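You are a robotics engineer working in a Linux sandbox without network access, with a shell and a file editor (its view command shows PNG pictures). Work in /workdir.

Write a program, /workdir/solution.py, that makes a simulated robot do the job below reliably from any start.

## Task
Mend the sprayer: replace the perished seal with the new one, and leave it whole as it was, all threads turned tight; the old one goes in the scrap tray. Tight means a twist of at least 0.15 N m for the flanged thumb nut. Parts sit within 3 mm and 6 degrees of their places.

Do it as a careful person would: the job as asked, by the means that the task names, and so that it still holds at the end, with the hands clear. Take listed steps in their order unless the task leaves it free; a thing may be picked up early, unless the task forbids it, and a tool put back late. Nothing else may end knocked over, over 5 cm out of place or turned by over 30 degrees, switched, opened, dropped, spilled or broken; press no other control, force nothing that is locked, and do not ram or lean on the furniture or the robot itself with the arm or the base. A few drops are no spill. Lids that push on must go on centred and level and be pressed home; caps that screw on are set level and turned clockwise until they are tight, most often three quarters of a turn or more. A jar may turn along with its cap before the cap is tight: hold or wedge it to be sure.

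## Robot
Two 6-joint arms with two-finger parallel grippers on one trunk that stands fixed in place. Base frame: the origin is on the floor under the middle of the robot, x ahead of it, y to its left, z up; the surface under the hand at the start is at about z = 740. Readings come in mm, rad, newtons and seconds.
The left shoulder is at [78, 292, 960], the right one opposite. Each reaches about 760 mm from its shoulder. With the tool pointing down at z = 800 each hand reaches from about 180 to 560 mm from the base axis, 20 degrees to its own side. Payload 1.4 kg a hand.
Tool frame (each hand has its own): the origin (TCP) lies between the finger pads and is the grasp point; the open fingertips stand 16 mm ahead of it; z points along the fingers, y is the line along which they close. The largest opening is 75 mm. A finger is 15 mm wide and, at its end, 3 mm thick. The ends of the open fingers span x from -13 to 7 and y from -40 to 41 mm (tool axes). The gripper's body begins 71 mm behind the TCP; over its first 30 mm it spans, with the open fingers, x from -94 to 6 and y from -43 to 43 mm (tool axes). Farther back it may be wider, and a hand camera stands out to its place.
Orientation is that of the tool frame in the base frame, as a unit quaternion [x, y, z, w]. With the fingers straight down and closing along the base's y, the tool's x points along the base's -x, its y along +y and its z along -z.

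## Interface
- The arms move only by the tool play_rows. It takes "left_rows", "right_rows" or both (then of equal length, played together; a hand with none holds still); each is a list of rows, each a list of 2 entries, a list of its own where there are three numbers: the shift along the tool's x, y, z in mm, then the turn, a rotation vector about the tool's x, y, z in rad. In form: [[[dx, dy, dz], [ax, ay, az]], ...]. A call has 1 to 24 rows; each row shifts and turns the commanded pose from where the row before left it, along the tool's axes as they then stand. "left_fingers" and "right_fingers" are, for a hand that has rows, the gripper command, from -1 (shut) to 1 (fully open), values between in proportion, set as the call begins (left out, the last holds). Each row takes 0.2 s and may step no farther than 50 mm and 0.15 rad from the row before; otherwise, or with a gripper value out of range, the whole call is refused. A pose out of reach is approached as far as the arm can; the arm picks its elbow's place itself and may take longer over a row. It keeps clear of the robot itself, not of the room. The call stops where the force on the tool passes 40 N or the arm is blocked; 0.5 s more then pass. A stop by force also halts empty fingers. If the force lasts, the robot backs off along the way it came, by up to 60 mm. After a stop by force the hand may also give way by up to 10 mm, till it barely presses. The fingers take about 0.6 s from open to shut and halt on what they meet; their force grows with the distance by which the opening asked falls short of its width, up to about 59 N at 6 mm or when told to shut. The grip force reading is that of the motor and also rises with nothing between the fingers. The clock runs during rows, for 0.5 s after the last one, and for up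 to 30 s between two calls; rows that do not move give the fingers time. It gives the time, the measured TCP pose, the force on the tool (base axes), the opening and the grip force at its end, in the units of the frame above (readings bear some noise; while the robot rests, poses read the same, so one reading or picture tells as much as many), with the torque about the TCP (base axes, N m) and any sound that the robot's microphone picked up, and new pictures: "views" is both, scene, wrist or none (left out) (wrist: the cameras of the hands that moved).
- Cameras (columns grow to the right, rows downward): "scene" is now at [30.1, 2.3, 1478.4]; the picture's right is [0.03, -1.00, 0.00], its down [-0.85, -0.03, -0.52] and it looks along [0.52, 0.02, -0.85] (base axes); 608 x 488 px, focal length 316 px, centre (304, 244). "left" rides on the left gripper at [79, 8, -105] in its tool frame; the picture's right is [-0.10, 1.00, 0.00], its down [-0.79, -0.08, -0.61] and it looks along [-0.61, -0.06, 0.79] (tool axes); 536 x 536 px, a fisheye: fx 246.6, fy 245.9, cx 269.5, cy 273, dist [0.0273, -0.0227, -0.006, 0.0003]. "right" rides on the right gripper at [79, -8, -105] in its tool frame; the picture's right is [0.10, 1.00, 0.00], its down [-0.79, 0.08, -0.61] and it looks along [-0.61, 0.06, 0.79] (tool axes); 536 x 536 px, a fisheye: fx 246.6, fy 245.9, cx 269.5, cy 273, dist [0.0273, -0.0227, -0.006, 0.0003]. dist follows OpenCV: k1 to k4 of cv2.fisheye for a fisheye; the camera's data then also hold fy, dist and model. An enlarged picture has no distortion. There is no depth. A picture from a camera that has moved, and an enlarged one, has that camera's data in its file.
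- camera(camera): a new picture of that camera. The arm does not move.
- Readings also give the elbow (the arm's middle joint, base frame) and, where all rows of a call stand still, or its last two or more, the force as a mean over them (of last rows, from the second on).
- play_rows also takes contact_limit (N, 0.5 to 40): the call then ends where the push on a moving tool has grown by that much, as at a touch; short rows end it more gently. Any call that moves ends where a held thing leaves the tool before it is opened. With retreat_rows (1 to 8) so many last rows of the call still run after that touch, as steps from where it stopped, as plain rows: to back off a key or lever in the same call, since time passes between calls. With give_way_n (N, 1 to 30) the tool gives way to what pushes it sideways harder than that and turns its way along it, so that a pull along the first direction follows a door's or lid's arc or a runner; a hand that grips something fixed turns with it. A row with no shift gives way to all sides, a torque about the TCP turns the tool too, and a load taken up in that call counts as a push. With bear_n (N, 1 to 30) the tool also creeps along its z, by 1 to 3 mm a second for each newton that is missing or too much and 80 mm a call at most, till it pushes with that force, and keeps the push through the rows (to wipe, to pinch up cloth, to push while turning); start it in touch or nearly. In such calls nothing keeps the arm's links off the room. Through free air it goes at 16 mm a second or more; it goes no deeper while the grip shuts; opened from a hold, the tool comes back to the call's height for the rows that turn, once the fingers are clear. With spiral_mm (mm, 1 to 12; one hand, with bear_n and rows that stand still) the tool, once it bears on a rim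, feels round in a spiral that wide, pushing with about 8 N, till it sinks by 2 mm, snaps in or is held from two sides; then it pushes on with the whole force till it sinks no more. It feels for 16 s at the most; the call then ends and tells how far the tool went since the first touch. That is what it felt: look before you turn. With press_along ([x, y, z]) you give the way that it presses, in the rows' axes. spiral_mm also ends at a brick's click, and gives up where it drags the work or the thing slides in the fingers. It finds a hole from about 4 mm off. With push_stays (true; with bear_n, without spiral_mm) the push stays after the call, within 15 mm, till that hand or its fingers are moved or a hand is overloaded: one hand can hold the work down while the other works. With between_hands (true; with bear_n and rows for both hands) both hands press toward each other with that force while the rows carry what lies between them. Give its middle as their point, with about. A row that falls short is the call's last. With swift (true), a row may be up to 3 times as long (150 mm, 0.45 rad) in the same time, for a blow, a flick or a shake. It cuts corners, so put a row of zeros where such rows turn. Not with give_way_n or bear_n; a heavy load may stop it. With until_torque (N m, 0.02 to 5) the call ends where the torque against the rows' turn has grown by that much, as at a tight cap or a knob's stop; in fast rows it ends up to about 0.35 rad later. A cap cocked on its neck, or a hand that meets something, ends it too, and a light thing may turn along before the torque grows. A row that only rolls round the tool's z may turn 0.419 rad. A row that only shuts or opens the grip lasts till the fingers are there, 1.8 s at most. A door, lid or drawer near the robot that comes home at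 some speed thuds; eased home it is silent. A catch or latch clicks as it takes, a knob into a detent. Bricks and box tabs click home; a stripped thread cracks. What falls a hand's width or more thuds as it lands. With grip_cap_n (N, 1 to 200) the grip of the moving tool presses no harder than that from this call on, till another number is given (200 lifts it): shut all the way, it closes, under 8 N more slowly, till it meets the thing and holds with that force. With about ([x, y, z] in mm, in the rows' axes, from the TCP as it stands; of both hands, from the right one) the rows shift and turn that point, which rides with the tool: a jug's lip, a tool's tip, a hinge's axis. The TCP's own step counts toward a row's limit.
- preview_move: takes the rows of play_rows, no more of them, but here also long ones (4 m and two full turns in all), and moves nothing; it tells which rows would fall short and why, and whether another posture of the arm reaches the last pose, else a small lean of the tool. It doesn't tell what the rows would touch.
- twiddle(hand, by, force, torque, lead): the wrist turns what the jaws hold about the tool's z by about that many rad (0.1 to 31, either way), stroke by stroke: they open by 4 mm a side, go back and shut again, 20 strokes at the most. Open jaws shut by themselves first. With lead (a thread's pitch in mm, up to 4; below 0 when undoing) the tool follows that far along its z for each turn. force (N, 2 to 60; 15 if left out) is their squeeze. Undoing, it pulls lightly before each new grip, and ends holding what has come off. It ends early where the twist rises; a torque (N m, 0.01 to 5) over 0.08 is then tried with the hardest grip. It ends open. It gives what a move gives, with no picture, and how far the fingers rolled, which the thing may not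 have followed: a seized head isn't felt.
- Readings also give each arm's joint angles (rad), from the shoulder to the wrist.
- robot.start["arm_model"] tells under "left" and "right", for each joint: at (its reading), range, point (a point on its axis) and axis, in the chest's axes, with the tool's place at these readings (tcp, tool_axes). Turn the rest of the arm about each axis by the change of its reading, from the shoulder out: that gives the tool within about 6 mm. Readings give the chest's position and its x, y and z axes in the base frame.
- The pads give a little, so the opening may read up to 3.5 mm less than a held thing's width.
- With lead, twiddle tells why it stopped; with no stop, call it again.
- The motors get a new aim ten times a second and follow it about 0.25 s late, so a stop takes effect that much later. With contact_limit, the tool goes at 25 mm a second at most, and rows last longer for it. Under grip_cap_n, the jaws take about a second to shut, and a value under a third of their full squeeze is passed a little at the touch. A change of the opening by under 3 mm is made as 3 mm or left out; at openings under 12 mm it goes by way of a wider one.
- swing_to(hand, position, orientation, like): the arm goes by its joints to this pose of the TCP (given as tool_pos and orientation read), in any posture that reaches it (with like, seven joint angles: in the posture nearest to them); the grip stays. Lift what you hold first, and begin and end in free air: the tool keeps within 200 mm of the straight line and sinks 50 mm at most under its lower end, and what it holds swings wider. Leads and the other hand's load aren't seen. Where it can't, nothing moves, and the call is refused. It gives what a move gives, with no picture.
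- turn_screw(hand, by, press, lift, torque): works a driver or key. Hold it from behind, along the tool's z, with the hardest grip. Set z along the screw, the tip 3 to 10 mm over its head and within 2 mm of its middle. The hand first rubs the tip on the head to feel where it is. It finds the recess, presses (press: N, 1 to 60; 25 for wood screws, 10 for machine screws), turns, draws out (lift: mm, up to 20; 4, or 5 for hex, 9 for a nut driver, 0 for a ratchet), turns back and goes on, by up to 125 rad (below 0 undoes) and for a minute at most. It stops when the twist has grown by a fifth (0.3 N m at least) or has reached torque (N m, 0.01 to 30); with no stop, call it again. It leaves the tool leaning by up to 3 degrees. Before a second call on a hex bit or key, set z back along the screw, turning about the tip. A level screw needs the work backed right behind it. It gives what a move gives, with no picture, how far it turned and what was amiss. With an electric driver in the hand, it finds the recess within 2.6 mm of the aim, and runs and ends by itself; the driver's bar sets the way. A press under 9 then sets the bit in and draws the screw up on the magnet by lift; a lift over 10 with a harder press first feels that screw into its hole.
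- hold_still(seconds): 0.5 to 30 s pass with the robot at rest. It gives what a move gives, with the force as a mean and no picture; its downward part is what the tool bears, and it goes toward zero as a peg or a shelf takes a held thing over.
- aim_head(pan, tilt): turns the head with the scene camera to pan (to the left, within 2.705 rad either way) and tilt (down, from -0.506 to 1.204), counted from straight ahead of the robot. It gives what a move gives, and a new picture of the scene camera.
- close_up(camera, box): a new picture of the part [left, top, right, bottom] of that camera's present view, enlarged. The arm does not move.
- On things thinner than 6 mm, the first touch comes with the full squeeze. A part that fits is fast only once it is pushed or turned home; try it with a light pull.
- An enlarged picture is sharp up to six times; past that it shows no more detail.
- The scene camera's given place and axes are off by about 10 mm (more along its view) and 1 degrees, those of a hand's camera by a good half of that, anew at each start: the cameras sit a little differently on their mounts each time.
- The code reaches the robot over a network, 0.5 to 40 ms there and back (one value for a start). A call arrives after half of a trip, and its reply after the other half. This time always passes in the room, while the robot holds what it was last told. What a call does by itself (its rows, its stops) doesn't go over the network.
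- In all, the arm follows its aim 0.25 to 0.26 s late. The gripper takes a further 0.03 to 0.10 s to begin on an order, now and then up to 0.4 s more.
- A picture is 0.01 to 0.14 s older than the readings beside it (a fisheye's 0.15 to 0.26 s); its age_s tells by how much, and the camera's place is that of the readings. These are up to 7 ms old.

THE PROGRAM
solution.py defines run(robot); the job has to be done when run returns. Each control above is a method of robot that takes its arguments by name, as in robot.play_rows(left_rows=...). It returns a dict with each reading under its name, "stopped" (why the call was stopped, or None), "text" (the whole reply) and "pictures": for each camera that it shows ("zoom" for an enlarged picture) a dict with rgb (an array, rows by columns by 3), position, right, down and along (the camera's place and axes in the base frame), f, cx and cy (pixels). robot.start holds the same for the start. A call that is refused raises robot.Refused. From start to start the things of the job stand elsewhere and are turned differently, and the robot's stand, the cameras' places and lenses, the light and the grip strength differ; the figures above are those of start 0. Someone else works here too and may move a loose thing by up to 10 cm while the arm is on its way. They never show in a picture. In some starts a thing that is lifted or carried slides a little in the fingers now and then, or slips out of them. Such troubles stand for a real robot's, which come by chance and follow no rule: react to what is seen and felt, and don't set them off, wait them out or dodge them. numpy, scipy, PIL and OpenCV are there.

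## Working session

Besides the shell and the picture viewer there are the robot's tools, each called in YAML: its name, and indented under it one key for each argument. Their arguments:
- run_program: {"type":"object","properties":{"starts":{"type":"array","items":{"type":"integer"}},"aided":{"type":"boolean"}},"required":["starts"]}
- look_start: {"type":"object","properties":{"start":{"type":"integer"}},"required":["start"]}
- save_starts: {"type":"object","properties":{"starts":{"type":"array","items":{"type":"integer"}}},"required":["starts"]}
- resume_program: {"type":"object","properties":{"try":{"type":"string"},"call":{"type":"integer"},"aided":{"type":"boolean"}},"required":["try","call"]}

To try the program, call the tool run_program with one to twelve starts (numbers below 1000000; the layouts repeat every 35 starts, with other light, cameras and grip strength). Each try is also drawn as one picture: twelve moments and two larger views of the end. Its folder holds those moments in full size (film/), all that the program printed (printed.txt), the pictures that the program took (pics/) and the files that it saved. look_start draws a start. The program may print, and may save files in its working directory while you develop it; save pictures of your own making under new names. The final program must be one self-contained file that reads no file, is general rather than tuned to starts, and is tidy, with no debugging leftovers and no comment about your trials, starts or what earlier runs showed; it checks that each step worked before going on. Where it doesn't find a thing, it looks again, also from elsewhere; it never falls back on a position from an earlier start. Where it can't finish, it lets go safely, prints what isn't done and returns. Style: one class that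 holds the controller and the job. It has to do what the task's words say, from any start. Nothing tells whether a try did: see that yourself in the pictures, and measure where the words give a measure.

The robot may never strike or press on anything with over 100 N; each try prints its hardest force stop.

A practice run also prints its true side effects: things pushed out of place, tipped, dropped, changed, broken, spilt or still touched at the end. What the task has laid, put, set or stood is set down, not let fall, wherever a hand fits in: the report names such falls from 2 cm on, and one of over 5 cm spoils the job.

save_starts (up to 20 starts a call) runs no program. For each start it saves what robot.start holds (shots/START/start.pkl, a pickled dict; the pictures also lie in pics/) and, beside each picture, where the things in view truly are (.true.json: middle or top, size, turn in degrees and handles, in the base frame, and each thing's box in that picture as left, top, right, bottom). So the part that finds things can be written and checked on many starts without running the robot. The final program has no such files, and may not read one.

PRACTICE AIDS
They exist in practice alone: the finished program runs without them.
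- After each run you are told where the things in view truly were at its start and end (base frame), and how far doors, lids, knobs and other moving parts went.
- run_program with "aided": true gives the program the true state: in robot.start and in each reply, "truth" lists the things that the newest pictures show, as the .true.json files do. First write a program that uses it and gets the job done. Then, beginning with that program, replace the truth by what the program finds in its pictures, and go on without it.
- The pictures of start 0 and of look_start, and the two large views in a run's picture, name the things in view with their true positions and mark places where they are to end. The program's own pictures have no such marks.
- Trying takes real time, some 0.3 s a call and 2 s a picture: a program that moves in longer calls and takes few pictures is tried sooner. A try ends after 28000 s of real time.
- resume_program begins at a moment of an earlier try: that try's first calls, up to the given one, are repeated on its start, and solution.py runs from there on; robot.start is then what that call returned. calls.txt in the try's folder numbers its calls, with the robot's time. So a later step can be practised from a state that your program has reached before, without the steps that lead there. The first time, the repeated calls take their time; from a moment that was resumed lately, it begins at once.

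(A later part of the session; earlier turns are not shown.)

```bash
cd /workdir && sed -n 245,335p src/b_core.py; cat src/c_1find.py src/c_2hand.py
```

```text
        for _ in range(tries):
            miss = self.gap(goal, self.tool(hand))
            if np.linalg.norm(miss[:3]) < within and np.linalg.norm(miss[3:]) < 0.015 * max(1, within):
                return True
            if not self.move(hand, goal, speed=speed):
                break
        if np.linalg.norm(self.gap(goal, self.tool(hand))[:3]) < within + 2:
            return True
        self.play[hand] = play
        return False

    def fingers(self, hand, opening, force=None):
        """Set the opening, or shut with a force; gives the opening that results."""
        options = {hand + "_fingers": float(np.clip(opening / 37.5 - 1, -1, 1))}
        if force:
            options["grip_cap_n"] = force
        for _ in range(2):
            if self.play_rows(hand, [STILL] * (4 if force else 2), **options):
                break
        return self.now[hand + "_grip_width"]

    # ------------------------------------------------------------------ pictures

    def view(self, picture, hand=None):
        """A picture with its camera's pose in the bench frame."""
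        left, _, right = np.linalg.svd(np.array([picture[k] for k in ("right", "down", "along")]).T)
        camera = self.pose(left @ right, picture["position"])
        solids = []
        if hand:
            on_tool = self.mount[hand] @ self.inverse(self.read_pose(hand)) @ camera
            camera = self.tool(hand) @ on_tool
            solids.append((self.inverse(on_tool), (), self.hand_boxes(self.now[hand + "_grip_width"])))
        else:
            camera = self.room @ camera
        image = cv2.GaussianBlur(picture["rgb"].astype(np.float32), (0, 0), 0.8)
        return dict(pose=camera, eye=camera[:3, 3], image=image, dist=picture.get("dist"), solids=solids,
                    f=np.array([picture["f"], picture.get("fy", picture["f"])]),
                    centre=np.array([picture["cx"], picture["cy"]]))

    def look(self, camera):
        picture = self.call("camera", camera=camera)["pictures"][camera]
        return self.view(picture, camera if camera in HANDS else None)

    def zoom(self, camera, whole, at, radius):
        """An enlarged picture of a ball round a point, which the whole view shows."""
        height, width = whole["image"].shape[:2]
        half = np.clip(whole["f"][0] * radius / np.linalg.norm(at - whole["eye"]), 40, 130)
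        half = half * np.array([width / height, 1])
        middle = np.clip(self.project(whole, at), half, np.array([width, height]) - half)
        box = [int(v) for v in (*(middle - half), *(middle + half))]
        picture = self.call("close_up", camera=camera, box=box)["pictures"]["zoom"]
        return self.view(picture, camera if camera in HANDS else None)

    @staticmethod
    def project(view, points):
        local = (points - view["eye"]) @ view["pose"][:3, :3]
        if view["dist"] is None:
            return view["centre"] + view["f"] * local[..., :2] / np.maximum(local[..., 2:], 1e-3)
        radius = np.maximum(np.linalg.norm(local[..., :2], axis=-1, keepdims=True), 1e-9)
        angle = np.arctan2(radius, local[..., 2:])
        bent = angle * np.polyval([*view["dist"][::-1], 1], angle * angle)
        return view["centre"] + view["f"] * local[..., :2] * bent / radius

    @staticmethod
    def sample(image, pixels):
        """The image's values at pixel positions (rows by columns by 2)."""
        pixels = (pixels - 0.5).astype(np.float32)
        return cv2.remap(image, pixels[..., 0], pixels[..., 1], cv2.INTER_LINEAR, borderMode=cv2.BORDER_REPLICATE)

    @staticmethod
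    def shows(view, pixels):
        inside = ((pixels > 4) & (pixels < np.array(view["image"].shape[1::-1]) - 4)).all(-1)
        if view["dist"] is not None:
            inside &= np.linalg.norm(pixels - view["centre"], axis=-1) < 255
        return inside

    # ------------------------------------------------------------------ fitting shapes to edges

    def edge_offsets(self, view, pixels, normals, reach):
        """How far along each normal the best edge lies, in pixels, and how strong it is."""
        steps = np.arange(-reach - 1.5, reach + 1.6, 0.5)
        values = self.sample(view["image"], pixels[:, None] + steps[:, None] * normals[:, None])
        light = (values[:, 2:] + values[:, :-2]).mean(-1) / 2
        slope = np.sqrt(((values[:, 2:] - values[:, :-2]) ** 2).mean(-1) * 140 / (light + 20))
        before, middle, after, steps = slope[:, :-2], slope[:, 1:-1], slope[:, 2:], steps[2:-2]
        merit = middle * (middle >= before) * (middle > after) * np.exp(-0.5 * (steps / (0.8 * reach)) ** 2)
        best = np.arange(len(pixels)), merit.argmax(1)
        bend = np.minimum(before[best] - 2 * middle[best] + after[best], -1e-6)
        found = merit[best] > 0
        return found * (steps[best[1]] + 0.25 * (before[best] - after[best]) / bend), found * middle[best]


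    # ------------------------------------------------------------------ finding loose things

    def observe(self, hand, at, radius=48):
        whole = self.look(hand)
        return [whole, self.zoom(hand, whole, np.asarray(at, float), radius)]

    def tint(self, view, points):
        """The colour along each row of points, whatever its brightness."""
        colour = np.log(self.sample(view["image"], self.project(view, points)) + 6)
        return np.median(colour[..., [0, 2]] - colour[..., [1]], axis=1)

    def off_tint(self, view, name, places, turn=np.eye(3)):
        """How far the colour at each place is from a part's own; 1 is the most that light explains."""
        part = PARTS[name]
        patch = self.circle(*part["patch"])[0][::5] @ turn.T
        tolerance = 0.24 + 0.3 * np.linalg.norm(part["tint"])
        return np.linalg.norm(self.tint(view, places[:, None] + patch) - part["tint"], axis=1) / tolerance

    def fit_part(self, view, name, guesses, doubt, span=0.04, blocked=(), squash=1.0):
        """Fit a part near one of the guesses; gives its pose, or None if it is not there."""
        shape, middle = self.part_shape(name, blocked, squash), PARTS[name]["height"] / 2 * UP
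        sight = self.unit(self.apply(guesses[0], middle) - view["eye"])
        guesses = [self.nudged(guess, sight * depth) for guess in guesses for depth in (-5, 0, 5)]
        pose, share = max((self.fit([view], shape, guess, (2, 1.5, 1, 0.7, 0.5), middle, doubt)
                           for guess in self.sweep(view, shape, guesses, middle, span, 0.005)),
                          key=lambda fit: fit[1])
        off_tint = self.off_tint(view, name, pose[None, :3, 3], pose[:3, :3] * (1, squash, 1))[0]
        return pose if share > 0.6 and off_tint < 1 else None

    def tinted_places(self, view, name, centre, span, wrong):
        """The places within span of a point that have a thing's colour, but for those known to be wrong."""
        grid = np.arange(-span, span + 1, 3.0)
        places = centre + np.stack([*np.meshgrid(grid, grid), np.zeros((len(grid),) * 2)], -1).reshape(-1, 3)
        keep = self.shows(view, self.project(view, places)) & (self.off_tint(view, name, places) < 1)
        for at in wrong:
            keep &= np.linalg.norm(places[:, :2] - at[:2], axis=1) > 15
        return places[keep]

    def spot_tray(self, view, centre, span):
        """The tray's pose from its red outline, which is its rim on the far sides and its foot on the near ones."""
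        part, eye = PARTS["tray"], view["eye"]
        grid = np.arange(-span - 100, span + 101, 2.0)
        image, shown = self.top_view(view, centre[0] + grid, centre[1] + grid, part["height"])
        red = shown & (image[..., 0] + 6 > 2 * (image[..., 1:].max(-1) + 6))
        red = cv2.morphologyEx(red.astype(np.uint8), cv2.MORPH_OPEN, np.ones((3, 3)))
        for outline in cv2.findContours(red, cv2.RETR_EXTERNAL, cv2.CHAIN_APPROX_SIMPLE)[0]:
            points = centre[:2] + grid[outline[:, 0, ::-1]] - eye[:2]
            yaw = np.radians(cv2.minAreaRect(points.astype(np.float32))[2])
            axes = self.pose(yaw * UP)[:2, :2]
            sides = np.array([(points @ axes).max(0), (-points @ axes).max(0)]) + 1
            sides[sides < 0] *= eye[2] / (eye[2] - part["height"])
            if np.abs(sides.sum(0) - 2 * part["radius"]).max() < 12 and cv2.contourArea(outline) > 2500:
                return self.pose(yaw * UP, np.r_[eye[:2] + axes @ (sides[0] - sides[1]) / 2, 0])
        return None

    def spot(self, view, name, centre, span, wrong=()):
        """The pose of a thing that lies flat within span of a point, roughly, or None."""
        if name == "tray":
            return self.spot_tray(view, centre, span)
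        shape, places = self.part_shape(name), self.tinted_places(view, name, centre, span, wrong)
        if not len(places):
            return None
        field = self.edge_field(view, max(1.0, 1.8 * view["f"][0] / np.linalg.norm(centre - view["eye"])))
        points, tangents = (column[::1 + len(column) // 120] for column in shape(view["eye"] - np.median(places, 0)))
        merit, fits = self.agreement(view, field, places[:, None] + points, tangents), []
        for _ in range(3):
            best = places[merit.argmax()]
            fits.append(self.fit([view], shape, self.pose(at=best), (4, 3, 2, 1.5, 1), doubt=(30, 30, 1, 0.02, 0.02, 0.2)))
            merit[np.linalg.norm(places - best, axis=1) < 12] = -1
        pose, share = max(fits, key=lambda fit: fit[1])
        return pose if share > 0.55 and self.off_tint(view, name, pose[None, :3, 3])[0] < 1 else None

    def search(self, name, near, wrong=()):
        """Look for a thing all over the bench: with the head's camera, then with those of the hands."""
        tiles = [np.array([x, y, 4.0]) for x in (-100, 60) for y in range(-400, 401, 160)]
        tiles.sort(key=lambda tile: np.linalg.norm(tile - near))
        self.use(None)
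        whole = self.look("scene")
        for tile in tiles:
            if len(self.tinted_places(whole, name, tile, 90, wrong)):
                view = self.zoom("scene", whole, tile, 100 + PARTS[name]["radius"])
                pose = self.spot(view, name, tile, 90, wrong)
                if pose is not None:
                    return pose
        for tile in tiles:
            for hand in sorted(HANDS, key=lambda hand: hand != self.hand):
                above = self.stance((min(tile[0], 0), tile[1], 190), self.heading(hand, tile), 0.1)
                if self.reaches(hand, above):
                    self.use(hand)
                    self.travel(hand, above)
                    pose = self.spot(self.look(hand), name, tile, 110, wrong)
                    if pose is not None:
                        return pose
                    break
        raise Unfinished(f"the {name} was not found")

    def bare_places(self, view):
        """Places on the table or the spares board round which the view shows nothing lying."""
        x, y = np.arange(-230, 130, 2.5), np.arange(-330, 420, 2.5)
        image, shown = self.top_view(view, x, y, 3)
        grid = np.stack([*np.meshgrid(x, y, indexing="ij"), np.zeros(shown.shape)], -1)
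        colour = cv2.GaussianBlur(np.log(image + 10), (0, 0), 0.8)
        rough = np.hypot(*np.gradient(colour, axis=(0, 1))).max(-1) > 0.035
        places = []
        for z, tint in BARE_TINTS.items():
            bare = shown & ~rough & (np.linalg.norm(colour[..., [0, 2]] - colour[..., [1]] - tint, axis=-1) < 0.3)
            if z == 0:
                regions = cv2.connectedComponents(bare.astype(np.uint8), connectivity=4)[1]
                bare = np.isin(regions, regions[bare & (np.abs(grid[..., :2]) < np.add(PLATE, 30)).all(-1)])
            room = 2.5 * cv2.distanceTransform(np.pad(bare, 1).astype(np.uint8), cv2.DIST_L2, 5)[1:-1, 1:-1]
            places += list(grid[::4, ::4][room[::4, ::4] > 38] + z * UP)
        return places

    # ------------------------------------------------------------------ keeping clear

    def obstacles(self, but=None):
        """What stands on the bench: pose, half sizes of a rectangle, a radius round it, and the top."""
        things = [(np.eye(4), (0, 0), 30, STEM_TOP + 12 * ("nut" in self.stack)), (np.eye(4), PLATE, 0, 16),
                  (self.pose(at=(0, -55, 0)), (10, 60), 15, 58)]
        for name, pose in self.lying.items():
            part, half = PARTS[name], 50 if name == "tray" else 0
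            if name not in but:
                things.append((pose, (half, half), part["radius"] - half, pose[2, 3] + part["height"]))
        return things

    def clearance(self, points, but=()):
        """How near the points come to anything on the bench."""
        least = np.inf
        for pose, half, radius, top in self.obstacles(but):
            local = self.apply(self.inverse(pose), points)[:, :2]
            beside = np.linalg.norm(np.maximum(np.abs(local) - half, 0), axis=1) - radius
            least = min(least, np.maximum(beside, points[:, 2] - top).min())
        return least

    def hull(self, hand, opening):
        """Points round the hand, its camera and what it holds, in the tool's frame."""
        shares = np.mgrid[0:1:5j, 0:1:3j, 0:1:2j].reshape(3, -1).T
        boxes = self.hand_boxes(opening) + [((0, -25, -150), (100, 25, -88))]
        points = [low + shares * np.subtract(high, low) for low, high in boxes]
        if self.held[hand]:
            name, pose = self.held[hand]
            points.append(self.apply(pose, self.circle(PARTS[name]["radius"], 0)[0][::4]))
        return np.vstack(points)

    def raised(self, hand, pose, height):
        """The pose raised to a height, leaning as much more as the arm needs to reach it."""
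        pose, heading = self.nudged(pose, max(0, height - pose[2, 3]) * UP), self.heading(hand, pose[:3, 3])
        axis = np.array([np.sin(heading), -np.cos(heading), 0])
        leaning = (self.nudged(pose, turn=lean * axis) for lean in np.arange(0, 0.6, 0.06))
        return next((other for other in leaning if self.reaches(hand, other)), pose)

    def travel(self, hand, goal):
        """Go to a pose by way of the lowest height at which the hand clears everything."""
        hull = self.hull(hand, self.now[hand + "_grip_width"])
        for _ in range(3):
            start = self.tool(hand)
            if np.linalg.norm(self.gap(goal, start) * (1, 1, 0, 100, 100, 100)) < 10:
                ends = []
            else:
                for height in range(65, 220, 15):
                    ends = [self.raised(hand, pose, height) for pose in (start, goal)]
                    if all(self.clearance(self.apply(pose, hull)) > 14 for pose in self.line_of_poses(hand, *ends, 25)):
                        break
            if self.move(hand, *ends, goal):
                return
            self.move(hand, self.nudged(self.tool(hand), 25 * UP), speed=15)
        raise Unfinished(f"the {hand} hand's way is blocked")

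    def park(self, hand):
        """Take a hand out of the way, to its own side and high above the table."""
        side = 1 if hand == "left" else -1
        self.travel(hand, self.base[hand] @ self.stance((280, side * 410, TABLE_Z + 260), 0, 0))

    def use(self, hand):
        """Give the bench to one hand, or to none."""
        if self.active not in (None, hand):
            self.park(self.active)
        self.active = hand
        if hand and not self.sightings[hand]:
            self.calibrate(hand)

    def pinch(self, at, heading, lean):
        """The tool pose whose fingers stand round an upright axis, with their lowest corners at a point."""
        tool = self.stance((0, 0, 0), heading, lean)
        return self.nudged(tool, at + UP * (3.2 * np.cos(lean) + 3.6 * np.sin(lean)) - self.apply(tool, PINCH))

    def holding(self, hand, at, heading):
        """The tool pose that keeps the held part level, with its foot at a point."""
        pose, tool = self.held[hand][1], self.stance((0, 0, 0), heading, 0)
        axis = (tool @ pose)[:3, 2]
        tool = self.nudged(tool, turn=self.unit(np.cross(axis, UP)) * np.arccos(min(1.0, axis[2])))
        return self.nudged(tool, at - (tool @ pose)[:3, 3])

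    def held_at(self, hand):
        """Where the foot of the held part is."""
        return (self.tool(hand) @ self.held[hand][1])[:3, 3]

    def best_heading(self, hand, at, pose_at, name, least=-np.inf, but=()):
        """The heading in reach at which the hand has the most room round a part, or None."""
        own, hull, options = self.heading(hand, at), self.hull(hand, PARTS[name]["grip"][1] + 17), []
        for turn in np.arange(-1.5, 1.6, 0.15):
            tool = pose_at(own + turn)
            room = self.clearance(self.apply(tool, hull), (name, *but))
            if room > least and abs(own + turn) < 2.2:
                options.append((min(room, 16) - 2 * abs(turn), own + turn, tool))
        for _, heading, tool in sorted(options, key=lambda option: -option[0]):
            poses = self.nudged(tool, 70 * UP), self.nudged(tool, (-8, 0, -8))
            if all(self.reaches(hand, pose) for pose in poses) and self.clear_of_body(hand, *poses):
                return heading
        return None

    def in_range(self, hand, at, lean):
        """Whether a hand that faces a place comes down to it with this lean."""
        return self.reaches(hand, self.pinch(at + 70 * UP, self.heading(hand, at), lean))

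    def grip_heading(self, hand, name, at, lean, least=-np.inf):
        return self.best_heading(
            hand, at, lambda heading: self.pinch(at + PARTS[name]["grip"][0] * UP, heading, lean), name, least)

    # ------------------------------------------------------------------ the grip

    def grip(self, hand, name, hard=False):
        """Shut the fingers on a part; tells whether the opening then is the part's width."""
        _, width, force = PARTS[name]["grip"]
        return PARTS[name]["least"] < self.fingers(hand, 0, HARD_GRIP if hard else force) < width + 1.5

    def release(self, hand, name):
        self.held[hand] = None
        opening = PARTS[name]["grip"][1] + 17
        if abs(self.now[hand + "_grip_width"] - opening) > 3:
            self.fingers(hand, opening)

    def sight_held(self, hand, views):
        """See how the held part sits in the fingers; tells whether it is seen there."""
        name, in_hand = self.held[hand]
        tool, width = self.tool(hand), PARTS[name]["grip"][1]
        squash = min(1.0, (self.now[hand + "_grip_width"] + 0.8) / width) if PARTS[name].get("soft") else 1.0
        level = tool @ self.pose((0, np.arctan2(in_hand[0, 2], in_hand[2, 2]), 0), in_hand[:3, 3])
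        guesses = [self.nudged(level, turn=tool[:3, 1] * tilt, about=self.apply(tool, PINCH))
                   for tilt in (0, -0.2, 0.2)]
        pose = self.fit_part(views[1], name, guesses, (10, 10, 10, 0.1, 0.1, 0.01), 0.06, squash=squash)
        if pose is None or np.linalg.norm(pose[:3, 3] - level[:3, 3]) > 10:
            return False
        self.held[hand] = name, self.inverse(tool) @ pose
        for view in views:
            view["solids"].append((self.inverse(view["pose"]) @ pose, [
                (-1, outer + 1, bottom - 1, top + 1) for _, outer, bottom, top in PARTS[name]["tubes"]], ()))
        return True

    def lower(self, hand, goal, beyond=9):
        """Let the tool down toward a pose until it is borne, and ease off; gives its height over the pose."""
        height = aim = self.tool(hand)[2, 3] - goal[2, 3]
        while aim > -beyond and height - aim < (3 if height < 3 else 6):
            aim -= np.clip(aim - 1, 3, 9)
            self.move(hand, self.nudged(goal, aim * UP), speed=8, free=False)
            height = self.tool(hand)[2, 3] - goal[2, 3]
        self.move(hand, self.nudged(goal, (height + 1) * UP), speed=8, free=False)
        return height
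```

```bash
cd /workdir && cat src/c_3steps.py src/z_run.py
```

```text
    # ------------------------------------------------------------------ getting ready

    def stroke_ends(self, hand, lean):
        """The headings between which a hand can turn about the stem, or None if it cannot work there."""
        own = self.heading(hand, (0, 0, 0))
        if not all(self.reaches(hand, self.pinch(z * UP, own, lean)) for z in (75, 190)):
            return None
        ends = [own, own]
        for end, step in enumerate((-0.1, 0.1)):
            while (abs(ends[end] - own) < 1.55 and abs(ends[end]) < 2.1
                   and self.reaches(hand, self.pinch(150 * UP, ends[end] + step, lean))):
                ends[end] += step
        return tuple(ends)

    def best_hand(self, target=None):
        """The hand and lean for the stem, with the ends of its stroke: long strokes, little lean, a target in range."""
        def merit(option):
            hand, lean, (low, high) = option
            return (high - low - 3 * lean + 0.7 * (hand == "left") + 0.3 * (hand == self.active)
                    + 9 * (target is not None and self.in_range(hand, target, lean - 0.04)))

        options = [(hand, lean, self.stroke_ends(hand, lean)) for hand in HANDS for lean in (0.18, 0.27, 0.36, 0.45)]
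        options = [option for option in options if option[2]]
        if not options:
            raise Unfinished("the sprayer is out of reach")
        return max(options, key=merit)

    def choose_hand(self, target=None):
        """Give the work on the stem to the best hand; its reach is known well only once it is calibrated."""
        self.hand, self.lean, self.stroke = self.best_hand(target)
        calibrated = bool(self.sightings[self.hand])
        self.use(self.hand)
        self.facing = self.heading(self.hand, (0, 0, 0))
        if not calibrated:
            self.choose_hand(target)

    def calibrate(self, hand):
        """Learn where a hand's camera and its tool truly are, from its fingertips and from the stand."""
        own, mounted = self.heading(hand, (0, 0, 0)), False
        self.fingers(hand, 75)
        for back, z, turn, lean in ((110, 240, 0, 0.1), (60, 225, 0, 0.3), (30, 200, 0.5, 0.35), (30, 200, -0.5, 0.35),
                                    (150, 215, 0.3, 0.3), (150, 215, -0.3, 0.3)):
            if len(self.sightings[hand]) == 3:
                break
            poses = (self.stance((-far * np.cos(own), -far * np.sin(own), z), own + turn, lean)
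                     for far in range(back, 400, 30))
            self.travel(hand, next(pose for pose in poses if self.reaches(hand, pose)))
            mounted = mounted or self.find_fingers(hand)
            if mounted:
                self.sight_stand(hand, self.observe(hand, 120 * UP))
        if not self.sightings[hand]:
            raise Unfinished(f"the {hand} hand's camera could not be calibrated")

    def prepare(self):
        """Find the stand, the new seal, the tray and a place that both hands reach."""
        for hand in HANDS:
            self.park(hand)
        for pan, tilt in ((0, 0.9), (0.3, 1.0), (-0.3, 1.0), (None, None)):
            if self.find_stand():
                break
            if pan is None:
                raise Unfinished("the sprayer was not found")
            self.call("aim_head", pan=pan, tilt=tilt)
        for name in ("new seal", "tray"):
            self.lying[name] = self.search(name, np.zeros(3))
        main, lean, _ = self.best_hand()
        leans = {hand: lean if hand == main else 0.25 for hand in HANDS}
        self.handover = next((at for at in self.free_places(self.look("scene"), "new seal")
                              if all(self.in_range(hand, at, lean - 0.08) for hand, lean in leans.items())
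                              and all(self.grip_heading(hand, "new seal", at, lean, 12) is not None
                                      for hand, lean in leans.items())), None)

    # ------------------------------------------------------------------ lying parts

    def approach(self, hand, name, lean):
        """Hover over a lying part and see exactly where it is; gives the pose that grips it, if in reach."""
        part, wrong = PARTS[name], []
        for _ in range(8):
            at = self.lying[name][:3, 3]
            heading = self.grip_heading(hand, name, at, lean)
            if heading is None:
                return None
            self.use(hand)
            self.release(hand, name)
            self.travel(hand, self.pinch(at + (part["height"] + 24) * UP, heading, lean))
            views = self.observe(hand, at + part["height"] / 2 * UP, 52)
            pose = self.fit_part(views[1], name, [self.pose(at=at)], (30, 30, 10, 0.03, 0.03, 0.01), 0.1)
            if pose is None:
                wrong.append(at)
                pose = self.spot(views[0], name, at, 140, wrong)
            elif np.linalg.norm(pose[:3, 3] - at) < 16:
                self.lying[name] = pose
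                return self.pinch(pose[:3, 3] + part["grip"][0] * UP, heading, lean)
            self.lying[name] = self.search(name, at, wrong) if pose is None else pose
        raise Unfinished(f"the {name} was not found")

    def take_lying(self, hand, name, lean):
        """Pick a part up from where it lies; tells whether the hand reaches it."""
        for _ in range(5):
            tool = self.approach(hand, name, lean)
            if tool is None:
                return False
            self.settle(hand, self.nudged(tool, (PARTS[name]["height"] + 2) * UP), 1.5, tries=2)
            if self.settle(hand, tool, 1.0, speed=10, tries=4) and self.grip(hand, name):
                self.held[hand] = name, self.inverse(self.tool(hand)) @ self.lying[name]
                self.move(hand, self.nudged(tool, 22 * UP), speed=12)
                if self.sight_held(hand, self.observe(hand, self.held_at(hand))):
                    del self.lying[name]
                    return True
                self.move(hand, self.nudged(tool, 2 * UP), speed=12)
            self.release(hand, name)
            self.move(hand, self.nudged(tool, 30 * UP), speed=15)
        raise Unfinished(f"the {name} could not be picked up")

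    def set_down(self, hand, at, heading):
        """Stand the held part at a place and let go; tells whether the place bore it at the right height."""
        name, goal = self.held[hand][0], self.holding(hand, at, heading)
        goal = self.nudged(goal, max(0, at[2] - self.apply(goal, FINGERTIP)[2]) * UP)
        self.travel(hand, self.nudged(goal, 14 * UP))
        borne = -11 < self.lower(hand, goal, 15) < 7
        if borne:
            self.lying[name] = self.pose(at=np.r_[self.held_at(hand)[:2], at[2]])
            self.release(hand, name)
        self.move(hand, self.nudged(goal, 32 * UP), speed=15)
        return borne

    def free_places(self, view, name, handing_over=False):
        """Places with room for a part, the handiest first; one is kept free for handing parts over."""
        def cost(at):
            apart = np.inf if self.handover is None else np.linalg.norm(at - self.handover)
            if handing_over and apart < np.inf:
                return apart
            cramped = max(0, 300 - (at[0] - self.room[0, 3]))
            return np.linalg.norm(at) + 2 * cramped + max(0, at[0]) + 300 * (apart < 75)

        places = sorted((at for at in self.bare_places(view)
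                         if self.clearance(at[None]) > PARTS[name]["radius"] + 14 and (name != "nut" or at[2] == 0)),
                        key=cost)
        while places:
            at = places[0]
            places = [other for other in places if np.linalg.norm(other - at) > 18]
            yield at

    def lay_down(self, hand, taker, lean):
        """Lay the held part on a bare place from which a hand can take it again with this lean."""
        name = self.held[hand][0]
        for camera in (hand, "scene", hand):
            if camera == "scene":
                self.park(hand)
            for at in self.free_places(self.look(camera), name, taker != hand):
                if not self.in_range(taker, at, lean):
                    continue
                heading = self.best_heading(hand, at, lambda h: self.holding(hand, at, h), name, 9)
                if heading is None or self.grip_heading(taker, name, at, lean, 9) is None:
                    continue
                if self.set_down(hand, at, heading):
                    return self.check_lying(hand, name)
        raise Unfinished(f"there is no room to lay the {name} down")

    def check_lying(self, hand, name):
        """See that a part lies where the hand has just left it, or else find it."""
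        at = self.lying[name][:3, 3]
        views = self.observe(hand, at + PARTS[name]["height"] / 2 * UP)
        pose = self.fit_part(views[1], name, [self.lying[name]], (30, 30, 10, 0.03, 0.03, 0.01), 0.08)
        if pose is None:
            self.locate(hand, name, at)
        else:
            self.lying[name] = pose

    def locate(self, hand, name, at):
        """Find a part that has gone astray from a point: on the stem, close by or anywhere."""
        self.lying.pop(name, None)
        if np.linalg.norm(at[:2]) > 45 or self.sight_on_stem(name) is None:
            near = np.array([at[0], at[1], 4.0])
            pose = self.spot(self.look(self.active), name, near, 140)
            self.lying[name] = self.search(name, near) if pose is None else pose

    def fetch(self, name, hand, lean):
        """Get a lying part into a hand; if it lies out of reach, it is first brought nearer."""
        for _ in range(3):
            if self.take_lying(hand, name, lean):
                return
            ways = ((helper, slant) for slant in (0.3, 0.1, 0.55) for helper in HANDS)
            helper = next((helper for helper, slant in ways if self.take_lying(helper, name, slant)), None)
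            if helper is None:
                break
            self.lay_down(helper, hand, lean)
        raise Unfinished(f"the {name} lies out of reach")

    def tray_heading(self, hand, pose_at):
        at = self.apply(self.lying["tray"], 4 * UP)
        return self.best_heading(hand, at, lambda heading: pose_at(at, heading), "old seal", but=["tray"])

    def scrap(self):
        """Lay the old seal in the tray, with a hand that reaches there."""
        for _ in range(8):
            hand, at = self.active, self.lying["tray"][:3, 3]
            holds = hand and self.held[hand]
            heading = self.tray_heading(hand, lambda at, h: self.holding(hand, at, h)) if holds else None
            if heading is None:
                ways = ((helper, lean) for lean in (0.25, 0.1, 0.5) for helper in HANDS[::-1]
                        if self.tray_heading(helper, lambda at, h: self.pinch(at, h, lean)) is not None)
                helper, lean = next(ways, (None, None))
                if helper is None:
                    break
                if holds:
                    self.lay_down(hand, helper, lean)
                self.fetch("old seal", helper, lean)
                continue
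            self.travel(hand, self.holding(hand, at + 60 * UP, heading))
            tray = self.spot(self.look(hand), "tray", at, 120)
            self.lying["tray"] = self.search("tray", at) if tray is None else tray
            self.use(hand)
            if tray is not None and np.linalg.norm(tray[:2, 3] - at[:2]) < 20:
                if self.set_down(hand, np.r_[tray[:2, 3], 4], heading):
                    self.check_lying(hand, "old seal")
                    return
        raise Unfinished("the tray could not be reached")

    def scrapped(self):
        if "old seal" not in self.lying:
            return False
        return np.abs(self.apply(self.inverse(self.lying["tray"]), self.lying["old seal"][:3, 3])[:2]).max() < 45

    # ------------------------------------------------------------------ parts on the stem

    def over_stem(self, z, heading=None):
        return self.pinch(z * UP, self.facing if heading is None else heading, self.lean)

    def sight_on_stem(self, name):
        """Look at the stem; gives the pose of a part that is on it and notes it in the stack, or None."""
        hand, part = self.hand, PARTS[name]
        self.use(hand)
        self.release(hand, name)
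        self.travel(hand, self.over_stem(part["seat"] + part["height"] + (10 if name == "nut" else 22)))
        views, stem = self.observe(hand, (part["seat"] + 12) * UP, 50), [(-1, 4.8, 0, STEM_TOP - part["seat"])]
        guesses = [self.pose(at=z * UP) for z in (part["seat"], part["seat"] + 7)]
        if name == "ring":
            stem.append((-1, 20, 0, 10))
            aside = self.circle(1, 0)[0][::2]
            guesses += [self.pose(0.25 * np.cross(UP, way), 5 * way + (part["seat"] + 5) * UP) for way in aside]
        pose = self.fit_part(views[1], name, guesses, (10, 10, 10, 0.1, 0.1, 0.01), 0.06, stem)
        seen = None if pose is None else self.inverse(views[1]["pose"]) @ pose
        self.stack = [other for other in self.stack if other != name] + [name] * (pose is not None)
        self.sight_stand(hand, views)
        return None if pose is None else views[1]["pose"] @ seen

    def take_off(self, name):
        """Lift the topmost part off the stem.

        The ring collapses as it leaves the stem and then sinks in the grip, so it is taken deep and lifted briskly.
        """
        hand, part, sinks = self.hand, PARTS[name], 8 * (name == "ring")
        for _ in range(4):
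            pose = self.sight_on_stem(name)
            if pose is None:
                return self.locate(hand, name, np.zeros(3))
            if name == "nut":
                return self.unscrew(pose[2, 3])
            tool = self.over_stem(part["seat"] - 10 if sinks else pose[2, 3] + part["grip"][0])
            self.settle(hand, self.over_stem(pose[2, 3] + part["height"] + 4), 1.5, tries=2)
            if self.settle(hand, tool, 0.8, speed=10, tries=5) and self.grip(hand, name):
                return self.lift_off(name, pose[2, 3] - sinks, 25 if sinks else 10)
        raise Unfinished(f"the {name} could not be lifted off")

    def lift_off(self, name, z, speed):
        """Draw the gripped part, whose foot is at height z, up off the stem."""
        hand, tool = self.hand, self.tool(self.hand)
        self.held[hand] = name, self.inverse(tool) @ self.pose(at=z * UP)
        self.stack.remove(name)
        self.move(hand, self.nudged(tool, (STEM_TOP + 16 - z) * UP), speed=speed, free=False)
        self.sight_held(hand, self.observe(hand, self.held_at(hand)))

    def align(self):
        """See the held part and the stem in one picture; tells whether both were seen."""
        views = self.observe(self.hand, (STEM_TOP - 4) * UP, 58)
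        return self.sight_held(self.hand, views) and self.sight_stand(self.hand, views)

    def thread_on(self):
        """Bring the held part over the stem and feel it in; tells whether it has entered."""
        hand, name = self.hand, self.held[self.hand][0]
        mouth = (PARTS["face"]["seat"] + PARTS["face"]["height"] if name == "ring" else STEM_TOP) * UP
        self.travel(hand, self.holding(hand, (STEM_TOP + 22) * UP, self.facing))
        self.align()
        for attempt, (radius, angle) in enumerate([(0, 0), (0, 0)] + [(2.2, k * 2.4) for k in range(7)]):
            at = mouth + radius * np.array([np.cos(self.facing + angle), np.sin(self.facing + angle), 0])
            self.settle(hand, self.holding(hand, at + 5 * UP, self.facing), 1.0, 10, 4)
            if attempt % 3 != 2 and not self.align() and attempt < 2:
                continue
            self.settle(hand, self.holding(hand, at + 3 * UP, self.facing), 0.5, 8)
            self.move(hand, self.holding(hand, at - 7 * UP, self.facing), speed=3, free=False)
            if self.held_at(hand)[2] < mouth[2] - 4.5:
                return True
        self.move(hand, self.holding(hand, (STEM_TOP + 22) * UP, self.facing), speed=10)
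        return False

    def put_on(self, name):
        """Put the held part on the stem and let it down to its seat."""
        hand = self.hand
        if not self.thread_on():
            self.lay_down(hand, hand, self.lean)
            return
        self.lower(hand, self.holding(hand, (THREAD_TOP if name == "nut" else PARTS[name]["seat"]) * UP, self.facing))
        self.stack.append(name)
        self.held[hand] = None

    def seated(self, name):
        """Look whether a part sits in its place on the stem."""
        pose = self.sight_on_stem(name)
        return (pose is not None and np.abs(pose[:3, 3] - PARTS[name]["seat"] * UP).max() < 2.5
                and pose[2, 2] > np.cos(0.07))

    # ------------------------------------------------------------------ the nut

    def swing(self, z, heading, rise=0.0, rate=0.14, free=True, **options):
        """Turn the hand about the stem to a heading, with the fingertips at height z."""
        start = self.bearing(self.hand, self.tool(self.hand))
        shares = np.linspace(0, 1, int(abs(heading - start) / rate) + 3)[1:]
        path = [self.over_stem(z + share * rise, start + share * (heading - start)) for share in shares]
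        return self.follow(self.hand, path, free, **options)

    def grip_nut(self, z, heading, hard=False):
        """Take a new hold of the nut, whose foot is at height z."""
        hand, z = self.hand, z + PARTS["nut"]["grip"][0]
        for _ in range(3):
            self.release(hand, "nut")
            self.swing(z, heading)
            self.settle(hand, self.over_stem(z, heading), 1.2, tries=3)
            if self.grip(hand, "nut", hard):
                return
            z += 3
        raise Unfinished("the nut could not be gripped")

    def comes_away(self):
        """Pull lightly at the gripped nut; tells whether it follows."""
        tool = self.tool(self.hand)
        self.move(self.hand, self.nudged(tool, 8 * UP), speed=5, free=False)
        if self.tool(self.hand)[2, 3] - tool[2, 3] > 4:
            return True
        self.move(self.hand, tool, speed=5, free=False)
        return False

    def unscrew(self, z):
        """Turn the nut, whose foot is at height z, off its thread, stroke by stroke, and lift it off."""
        hand, (low, high) = self.hand, self.stroke
        for heading in (high, low):
            self.swing(154, heading)
            self.sight_stand(hand, self.observe(hand, 125 * UP))
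        self.move(hand, self.over_stem(z + 7, low), speed=10)
        rise = PITCH * (high - low) / (2 * np.pi)
        for stroke in range(int(14 * PITCH / rise)):
            self.grip_nut(z, low, hard=stroke == 0)
            self.swing(z + 7, high, rise, free=False)
            z = min(z + rise, THREAD_TOP)
            if z > THREAD_TOP - 1.2 and self.comes_away():
                self.lift_off("nut", z + 6, 10)
                self.swing(STEM_TOP + 23, self.facing)
                return
        raise Unfinished("the nut does not come off")

    def twist(self):
        """The torque against a clockwise turn of the working hand."""
        return self.now[self.hand + "_ft_torque"][2]

    def tighten(self, z, friction):
        """Turn the gripped nut on in small steps; tells whether it bears the full twist."""
        start, twists = self.bearing(self.hand, self.tool(self.hand)), [0.0]
        for turn in np.arange(0.07, 0.95, 0.07):
            self.follow(self.hand, [self.over_stem(z + 7, start - turn)] * 2, free=False)
            twists.append(self.twist() - friction)
            if np.mean(twists[-2:]) > TIGHT:
                return True
        return False

    def screw_on(self):
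        """Turn the gripped nut down its thread, stroke by stroke; tells whether it got tight."""
        (low, high), z, seat, idle = self.stroke, THREAD_TOP, PARTS["nut"]["seat"], [0.0]
        fall = PITCH * (high - low) / (2 * np.pi)
        self.swing(z + 7, high, free=False)
        for _ in range(int(12 * PITCH / fall)):
            spun = self.swing(z + 5, low, -fall, free=False, until_torque=TIGHT)
            if spun:
                z = max(z - fall, seat - 1.5)
                idle.append(self.twist())
            down = not spun or z < seat - 1
            self.grip_nut(max(z, seat), high, hard=down)
            if down and self.tighten(max(z, seat), max(0, np.median(idle))):
                return True
        return False

    # ------------------------------------------------------------------ the job

    def remove(self, name):
        """Get the topmost part off the sprayer and laid down; tells whether it then lies where it should."""
        if name in self.stack:
            self.choose_hand(self.lying["tray"][:3, 3] if name == "old seal" else None)
            self.take_off(name)
        if name == "old seal" and name not in self.stack and not self.scrapped():
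            self.scrap()
        elif self.held[self.hand]:
            self.lay_down(self.hand, self.hand, self.lean)
        return self.scrapped() if name == "old seal" else name in self.lying

    def mount_part(self, name):
        """Get a part onto the sprayer; tells whether it then sits in its place."""
        if name in self.stack:
            self.take_off(name)
        else:
            self.choose_hand(self.lying[name][:3, 3])
            self.fetch(name, self.hand, self.lean)
        if not self.held[self.hand]:
            return False
        self.put_on(name)
        return name in self.stack and (name != "nut" or self.screw_on()) and self.seated(name)

    def persist(self, step, name):
        """Repeat a step until it has worked, finding the part again whenever it slips from the fingers."""
        for _ in range(6):
            try:
                if step(name):
                    return
            except Dropped:
                hand = self.active
                at = self.held_at(hand)
                self.release(hand, name)
                self.travel(hand, self.nudged(self.tool(hand), max(0, 170 - self.tool(hand)[2, 3]) * UP))
                self.locate(hand, name, at)
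        raise Unfinished(f"the {name} could not be brought to its place")

    def let_go(self):
        """Lay down what the hands hold and take them clear, as far as that can be done."""
        for hand in sorted(HANDS, key=lambda hand: hand != self.active):
            with suppress(Unfinished, Dropped, self.robot.Refused):
                if self.held[hand]:
                    self.lay_down(hand, hand, self.lean)
            self.held[hand] = None
            with suppress(Unfinished, self.robot.Refused):
                self.fingers(hand, 75)
                self.park(hand)

    def mend(self):
        """Do the whole job, or let go and tell what is left of it."""
        steps = [(self.remove, name, f"take the {name} off") for name in self.stack[::-1]]
        steps += [(self.mount_part, name, f"fit the {name}") for name in ("new seal", *ABOVE_SEAL)]
        try:
            self.prepare()
            while steps:
                self.persist(*steps[0][:2])
                del steps[0]
            self.use(None)
            print("The sprayer is mended and the old seal lies in the scrap tray.")
        except (Unfinished, self.robot.Refused) as trouble:
            print(f"Stopped: {trouble}. Not done: {', '.join(step[2] for step in steps) or 'clear the hands'}.")
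            self.let_go()


def run(robot):
    SprayerJob(robot).mend()
```

```bash
cd /workdir && cat src/dev.py; cat b.sh fin.sh show.sh e15.py e14.py ed.py; cat runs/024_start16/dbg.txt | tail -60 | head -40
```

```text
import pickle, time, sys, traceback, os
np.set_printoptions(precision=2, suppress=True, linewidth=200)
LOG = open('dbg.txt', 'w') if __name__ != 'offline' else sys.stdout
def P(*a): print(*a, file=LOG, flush=True)
class Dev(SprayerJob):
    n = 0
    def call(self, name, **kw):
        r = super().call(name, **kw); self.n += 1
        if r.get('stopped'): P('  STOPPED', self.n, name, r['stopped'])
        if 'out of reach' in r['text'] and name != 'preview_move': P('  SHORT', self.n, [l for l in r['text'].split('\n') if 'out of reach' in l])
        extra = [l for l in r['text'].split('\n') if 'sound' in l or 'microphone' in l or 'heard' in l]
        if extra: P('  SOUND', self.n, extra)
        if r.get('truth'): self.truth = {t['name']: t for t in r['truth'] if 'centre' in t} | {k: v for k, v in getattr(self, 'truth', {}).items() if k not in [t['name'] for t in r['truth']]}
        return r
    def st(self, h, tag=''):
        T = self.tool(h)
        P(f'[{self.n} t{self.now["time_s"]}]', tag, h[0], T[:3, 3], 'lag', np.round((self.aim[h] - self.joints(h)) * 1e3), 'F', self.now[h + '_force'], 'T', self.now[h + '_ft_torque'], 'w', self.now[h + '_grip_width'], self.now[h + '_grasp_force'])
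    def keep(self, tag, **kw):
        def slim(v):
            if isinstance(v, dict) and 'image' in v: return {k: (x.astype(np.float16) if k == 'image' else x) for k, x in v.items() if not callable(x)}
            if isinstance(v, list): return [slim(x) for x in v]
            return v
        os.makedirs('k', exist_ok=True)
        pickle.dump({k: slim(v) for k, v in kw.items()} | dict(stack=list(self.stack), tag=tag), open(f'k/{self.n:04d}_{tag}.pkl', 'wb'))
    def state(self, fn='state.pkl'):
        pickle.dump({k: v for k, v in self.__dict__.items() if k not in ('robot', 'now')}, open(fn, 'wb')); P('state', fn, 'at call', self.n)
    def load(self, fn):
        self.__dict__.update(pickle.load(open(fn, 'rb')))
def resume(robot, fn):
    j = Dev.__new__(Dev); j.load(fn); j.robot = robot; j.now = robot.start; return j
NM={'nut':'flanged thumb nut','ring':'bumper ring','face':'spray face','strainer':'gauze strainer','old seal':'perished seal','new seal':'new seal','tray':'scrap tray'}
def _tr(self,name):
    T=getattr(self,'truth',{})
    if NM[name] not in T or 'spray valve stand' not in T: return ''
    t=T[NM[name]]; s=T['spray valve stand']['centre']
    return f"true {[t['centre'][0]-s[0],t['centre'][1]-s[1]-21,t['centre'][2]-740-PARTS[name]['height']/2]} tilt {t['tilt']} yaw {t['yaw']}"
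Dev.tr=_tr
def _observe(self,hand,at,radius=48):
    vs=SprayerJob.observe(self,hand,at,radius)
    self.keep('obs',views=vs,tool=self.tool(hand),truth=dict(getattr(self,'truth',{})),held=self.held[hand],hand=hand,lying=dict(self.lying)); return vs
Dev.observe=_observe
def _fit(self,*a,**k):
    r=SprayerJob.fit(self,*a,**k); self.shares=getattr(self,'shares',[])[-30:]+[r[1]]; return r
Dev.fit=_fit
def _fp(self,view,name,guesses,*a,**k):
    self.shares=[0]; T=SprayerJob.fit_part(self,view,name,guesses,*a,**k)
    P(f'   [{self.n}] fit',name,'q%.2f'%max(self.shares),None if T is None else (T[:3,3],np.degrees(T[:2,2])),'guess',guesses[0][:3,3],self.tr(name)); return T
Dev.fit_part=_fp
def _ss(self,hand,views):
    self.shares=[0]; a=self.tool(hand); ok=SprayerJob.sight_stand(self,hand,views)
    P(f'   [{self.n}] stand',hand[0],ok,'n%d'%(len(self.shares)-1),'q%.2f'%max(self.shares),self.gap(self.tool(hand),a)*[1,1,1,57,57,57],'trim',self.trim[hand][:3,3]); return ok
Dev.sight_stand=_ss
def _fg(self,hand,opening,force=None):
    w=SprayerJob.fingers(self,hand,opening,force)
    if force or 50<opening<57: self.st(hand,f'fingers {opening} {force}')
    return w
Dev.fingers=_fg

def _wrap(nm, show=True, save=False):
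    f=getattr(SprayerJob,nm)
    def g(self,*a,**k):
        brief=[x if isinstance(x,str) else np.round(x,2).tolist() if isinstance(x,float) or (isinstance(x,np.ndarray) and x.ndim==1) else '.' for x in a]
        if save: self.state(f'st{self.n:04d}_{nm}.pkl')
        t=time.process_time(); n=self.n; r=f(self,*a,**k)
        rr=np.round(r[:3,3],1).tolist() if isinstance(r,np.ndarray) and r.ndim==2 else round(float(r),1) if isinstance(r,float) else r
        P(f'[{n}-{self.n} t{self.now["time_s"]}] {nm}',*brief,'->',rr)
        return r
    setattr(Dev,nm,g)
for _nm in ('search','spot','lower','set_down','thread_on','seated','comes_away','take_lying','sight_on_stem','find_stand','find_fingers','calibrate','lift_off'):
    _wrap(_nm)
for _nm in ('remove','mount_part','scrap','screw_on'): _wrap(_nm,save=True)
for _nm in ('locate','fetch','put_on','tighten','prepare','let_go'): _wrap(_nm)
_wrap('unscrew',save=True)
def _ch(self,target=None):
    SprayerJob.choose_hand(self,target); P('choose',self.hand,self.lean,np.round(self.stroke,2),round(self.facing,2),'stem',self.inverse(self.room)[:3,3])
Dev.choose_hand=_ch
def _tw(self):
    t=SprayerJob.twist(self); P('     twist',t,'at %.2f'%self.bearing(self.hand,self.tool(self.hand)),'w',self.now[self.hand+'_grip_width']); return t
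Dev.twist=_tw
def _lg(self):
    P(traceback.format_exc()); SprayerJob.let_go(self)
Dev.let_go=_lg
def _loc(self,hand,name,at):
    self.st(hand,'LOCATE '+name); self.look('scene'); P('   ',self.tr(name)); SprayerJob.locate(self,hand,name,at); P('   located',name in self.stack,self.lying.get(name,np.eye(4))[:3,3],self.tr(name))
Dev.locate=_loc
def _sw(self,z,heading,rise=0.,rate=.14,free=True,**o):
    r=SprayerJob.swing(self,z,heading,rise,rate,free,**o)
    if not free: self.st(self.hand,f'swing z{z:.1f} to {heading:.2f} at {self.bearing(self.hand,self.tool(self.hand)):.2f} {r}')
    return r
Dev.swing=_sw
#!/bin/bash
cd /workdir; cat src/a_head.py src/a_parts.py src/b_core.py $(ls src/c_*.py 2>/dev/null) src/dev.py $1 > solution.py; python3 -m py_compile solution.py
#!/bin/bash
cd /workdir; cat src/a_head.py src/a_parts.py src/b_core.py src/c_*.py src/z_run.py > solution.py; python3 -m py_compile solution.py
#!/bin/bash
sed -e 's/lag \[[^]]*\]//; s/array(//g; s/ trim .*//; s/ guess \[[^]]*\]//; s/ yaw .*//; s/  */ /g' $1/dbg.txt | grep -v "^state\|sight_on_stem\|lift_off" | cut -c1-170
def run(robot):
    j=Dev(robot); P('wall',time.strftime('%X'))
    try:
        j.mend()
    except Exception:
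        P(traceback.format_exc()); print('EXC',traceback.format_exc()[-300:])
    j.state(); P('wall',time.strftime('%X'),'cpu',time.process_time())
def run(robot):
    j=resume(robot,'/workdir/runs/015_start14/st0022_unscrew.pkl'); h=j.hand
    try:
        j.release(h,'nut')
        j.travel(h,j.over_stem(154))
        j.sight_stand(h,j.observe(h,125*UP))
        j.move(h,j.over_stem(131),speed=10)
        j.grip_nut(124,j.facing)
        def rep(tag,pic=False):
            if pic: j.look('scene')
            t=j.truth.get('flanged thumb nut',{})
            P(tag,'at %.3f'%(j.bearing(h,j.tool(h))-j.facing),'T',j.now[h+'_ft_torque'],'F',j.now[h+'_force'],'w',j.now[h+'_grip_width'],'yaw',t.get('yaw') if pic else '')
        rep('start',True)
        j.fingers(h,0,200); seq=list(np.arange(-0.05,-1.5,-0.05))
        for i,a in enumerate(seq):
            j.follow(h,[j.over_stem(131,j.facing+a)]*3,free=False)
            rep('aim %.2f'%a,i%2==0)
    except Exception:
        P(traceback.format_exc())
    j.state()
def sub(fn,a,b):
    fn='/workdir/src/'+fn; s=open(fn).read(); assert s.count(a)==1,(fn,a,s.count(a)); open(fn,'w').write(s.replace(a,b))
def between(fn,a,b,new):
    fn='/workdir/src/'+fn; s=open(fn).read(); i=s.index(a); k=s.index(b,i) if b else len(s); open(fn,'w').write(s[:i]+new+s[k:])
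wall 00:30:31
[2-4 t8.1] find_stand -> False
[5-7 t10.5] find_stand -> False
[8-10 t12.9] find_stand -> True
[12-12 t12.9] spot . new seal [60.0, 240.0, 4.0] . . -> [-27.8, 246.9, 4.1]
[10-12 t12.9] search new seal [0.0, 0.0, 0.0] -> [-27.8, 246.9, 4.1]
[14-14 t12.9] spot . tray [60.0, -240.0, 4.0] . . -> [40.1, -288.7, 0.0]
[12-14 t12.9] search tray [0.0, 0.0, 0.0] -> [40.1, -288.7, 0.0]
[0-18 t12.9] prepare -> None
state st0018_remove.pkl at call 18
[20-22 t20.4] find_fingers left -> True
   [24] stand l True n13 q0.88 [ 8.37 12.26  4.55  0.81  0.29 -1.03] trim [0.02 0.01 0.05]
   [27] stand l True n1 q0.89 [-0.68  1.56 -1.45  0.27  0.07 -0.09] trim [-0.46  0.64 -0.57]
   [30] stand l True n1 q0.88 [-1.22 -2.34 -0.27 -0.13  0.02 -0.07] trim [-0.76 -0.57 -0.4 ]
[18-30 t31.5] calibrate left -> None
choose left 0.18 [-2.17  0.83] -0.77 stem [376.29  18.27 740.  ]
choose left 0.18 [-2.17  0.83] -0.77 stem [376.29  18.27 740.  ]
   [34] fit nut q0.93 (array([ -1.58,  -1.74, 123.69]), array([-0.02,  0.28])) guess [  0.   0. 124.] true [0.0, 0.0, 124.0] tilt 0 yaw -90.0
   [34] stand l True n1 q0.86 [ 1.55  1.59  0.46  0.03 -0.02 -0.02] trim [0.32 0.51 0.09]
[30-34 t36.2] sight_on_stem nut -> [0.0, 0.0, 124.1]
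state st0034_unscrew.pkl at call 34
   [37] stand l True n13 q0.85 [ 0.84 -8.08  0.27  0.03 -0.19 -0.19] trim [ 0.6  -5.29 -0.42]
   [40] stand l True n13 q0.84 [ 7.55  9.82 -0.6  -0.13 -0.06  0.28] trim [ 6.3   3.97 -0.91]
[46 t64.2] fingers 0 55 l [ -0.27   2.67 149.29] lag [  2.  12.   7. -20.  -6.  -7.] F [0.7, -1.1, 3.3] T [0.26, 0.31, -0.03] w 26.9 59.8
[47 t69.3] swing z131.1 to 0.83 at 0.83 True l [  3.73   5.19 149.59] lag [  5.  12.   2.  -7. -24.   5.] F [-1.7, 5.0, 0.0] T [-0.32, -0.42, -0.01] w 26.9 60.3
[53 t80.3] fingers 0 34 l [ -0.31   2.5  150.11] lag [  3.   7.  10. -19.   3.  -3.] F [1.3, -0.6, 3.6] T [0.1, 0.21, -0.03] w 26.5 35.9
[54 t85.4] swing z131.7 to 0.83 at 0.82 True l [  4.95   5.79 150.15] lag [  8.  16.  -0.  -5. -25.  14.] F [0.6, 2.0, 1.7] T [0.06, 0.16, -0.06] w 26.5 35.7
[60 t96.1] fingers 0 34 l [ -0.64   2.   149.97] lag [ -0.  18.   7. -12.   3.  -4.] F [0.1, -0.4, 4.3] T [0.14, 0.13, -0.02] w 26.9 35.7
[61 t101.2] swing z132.3 to 0.83 at 0.83 True l [  5.6    7.07 150.49] lag [  8.  19.  -2.  -7. -28.   9.] F [-0.1, 2.7, 2.3] T [-0.18, -0.13, -0.03] w 26.9 33.9
[67 t111.5] fingers 0 34 l [ -0.06   2.42 148.41] lag [ -1.   6.   9. -20.  -5.  -9.] F [0.2, -0.6, 3.0] T [0.03, -0.01, 0.04] w 44.5 34.6
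[72 t116.6] fingers 0 34 l [  0.19   2.53 149.22] lag [  1. -14. -12. -13.  -4.   3.] F [-0.9, 1.4, -3.0] T [-0.06, -0.12, -0.01] w 44.5 33.7
[77 t122.2] fingers 0 34 l [ -0.3    2.52 149.49] lag [  2. -26. -29.  12.   3.   5.] F [-1.6, 0.7, -8.4] T [-0.09, -0.15, 0.02] w 44.5 34.6
Traceback (most recent call last):
  File "solution.py", line 1340, in mend
    self.persist(*steps[0][:2])
    ~~~~~~~~~~~~^^^^^^^^^^^^^^^
  File "solution.py", line 1312, in persist
    if step(name):
       ~~~~^^^^^^
  File "solution.py", line 1411, in g
```

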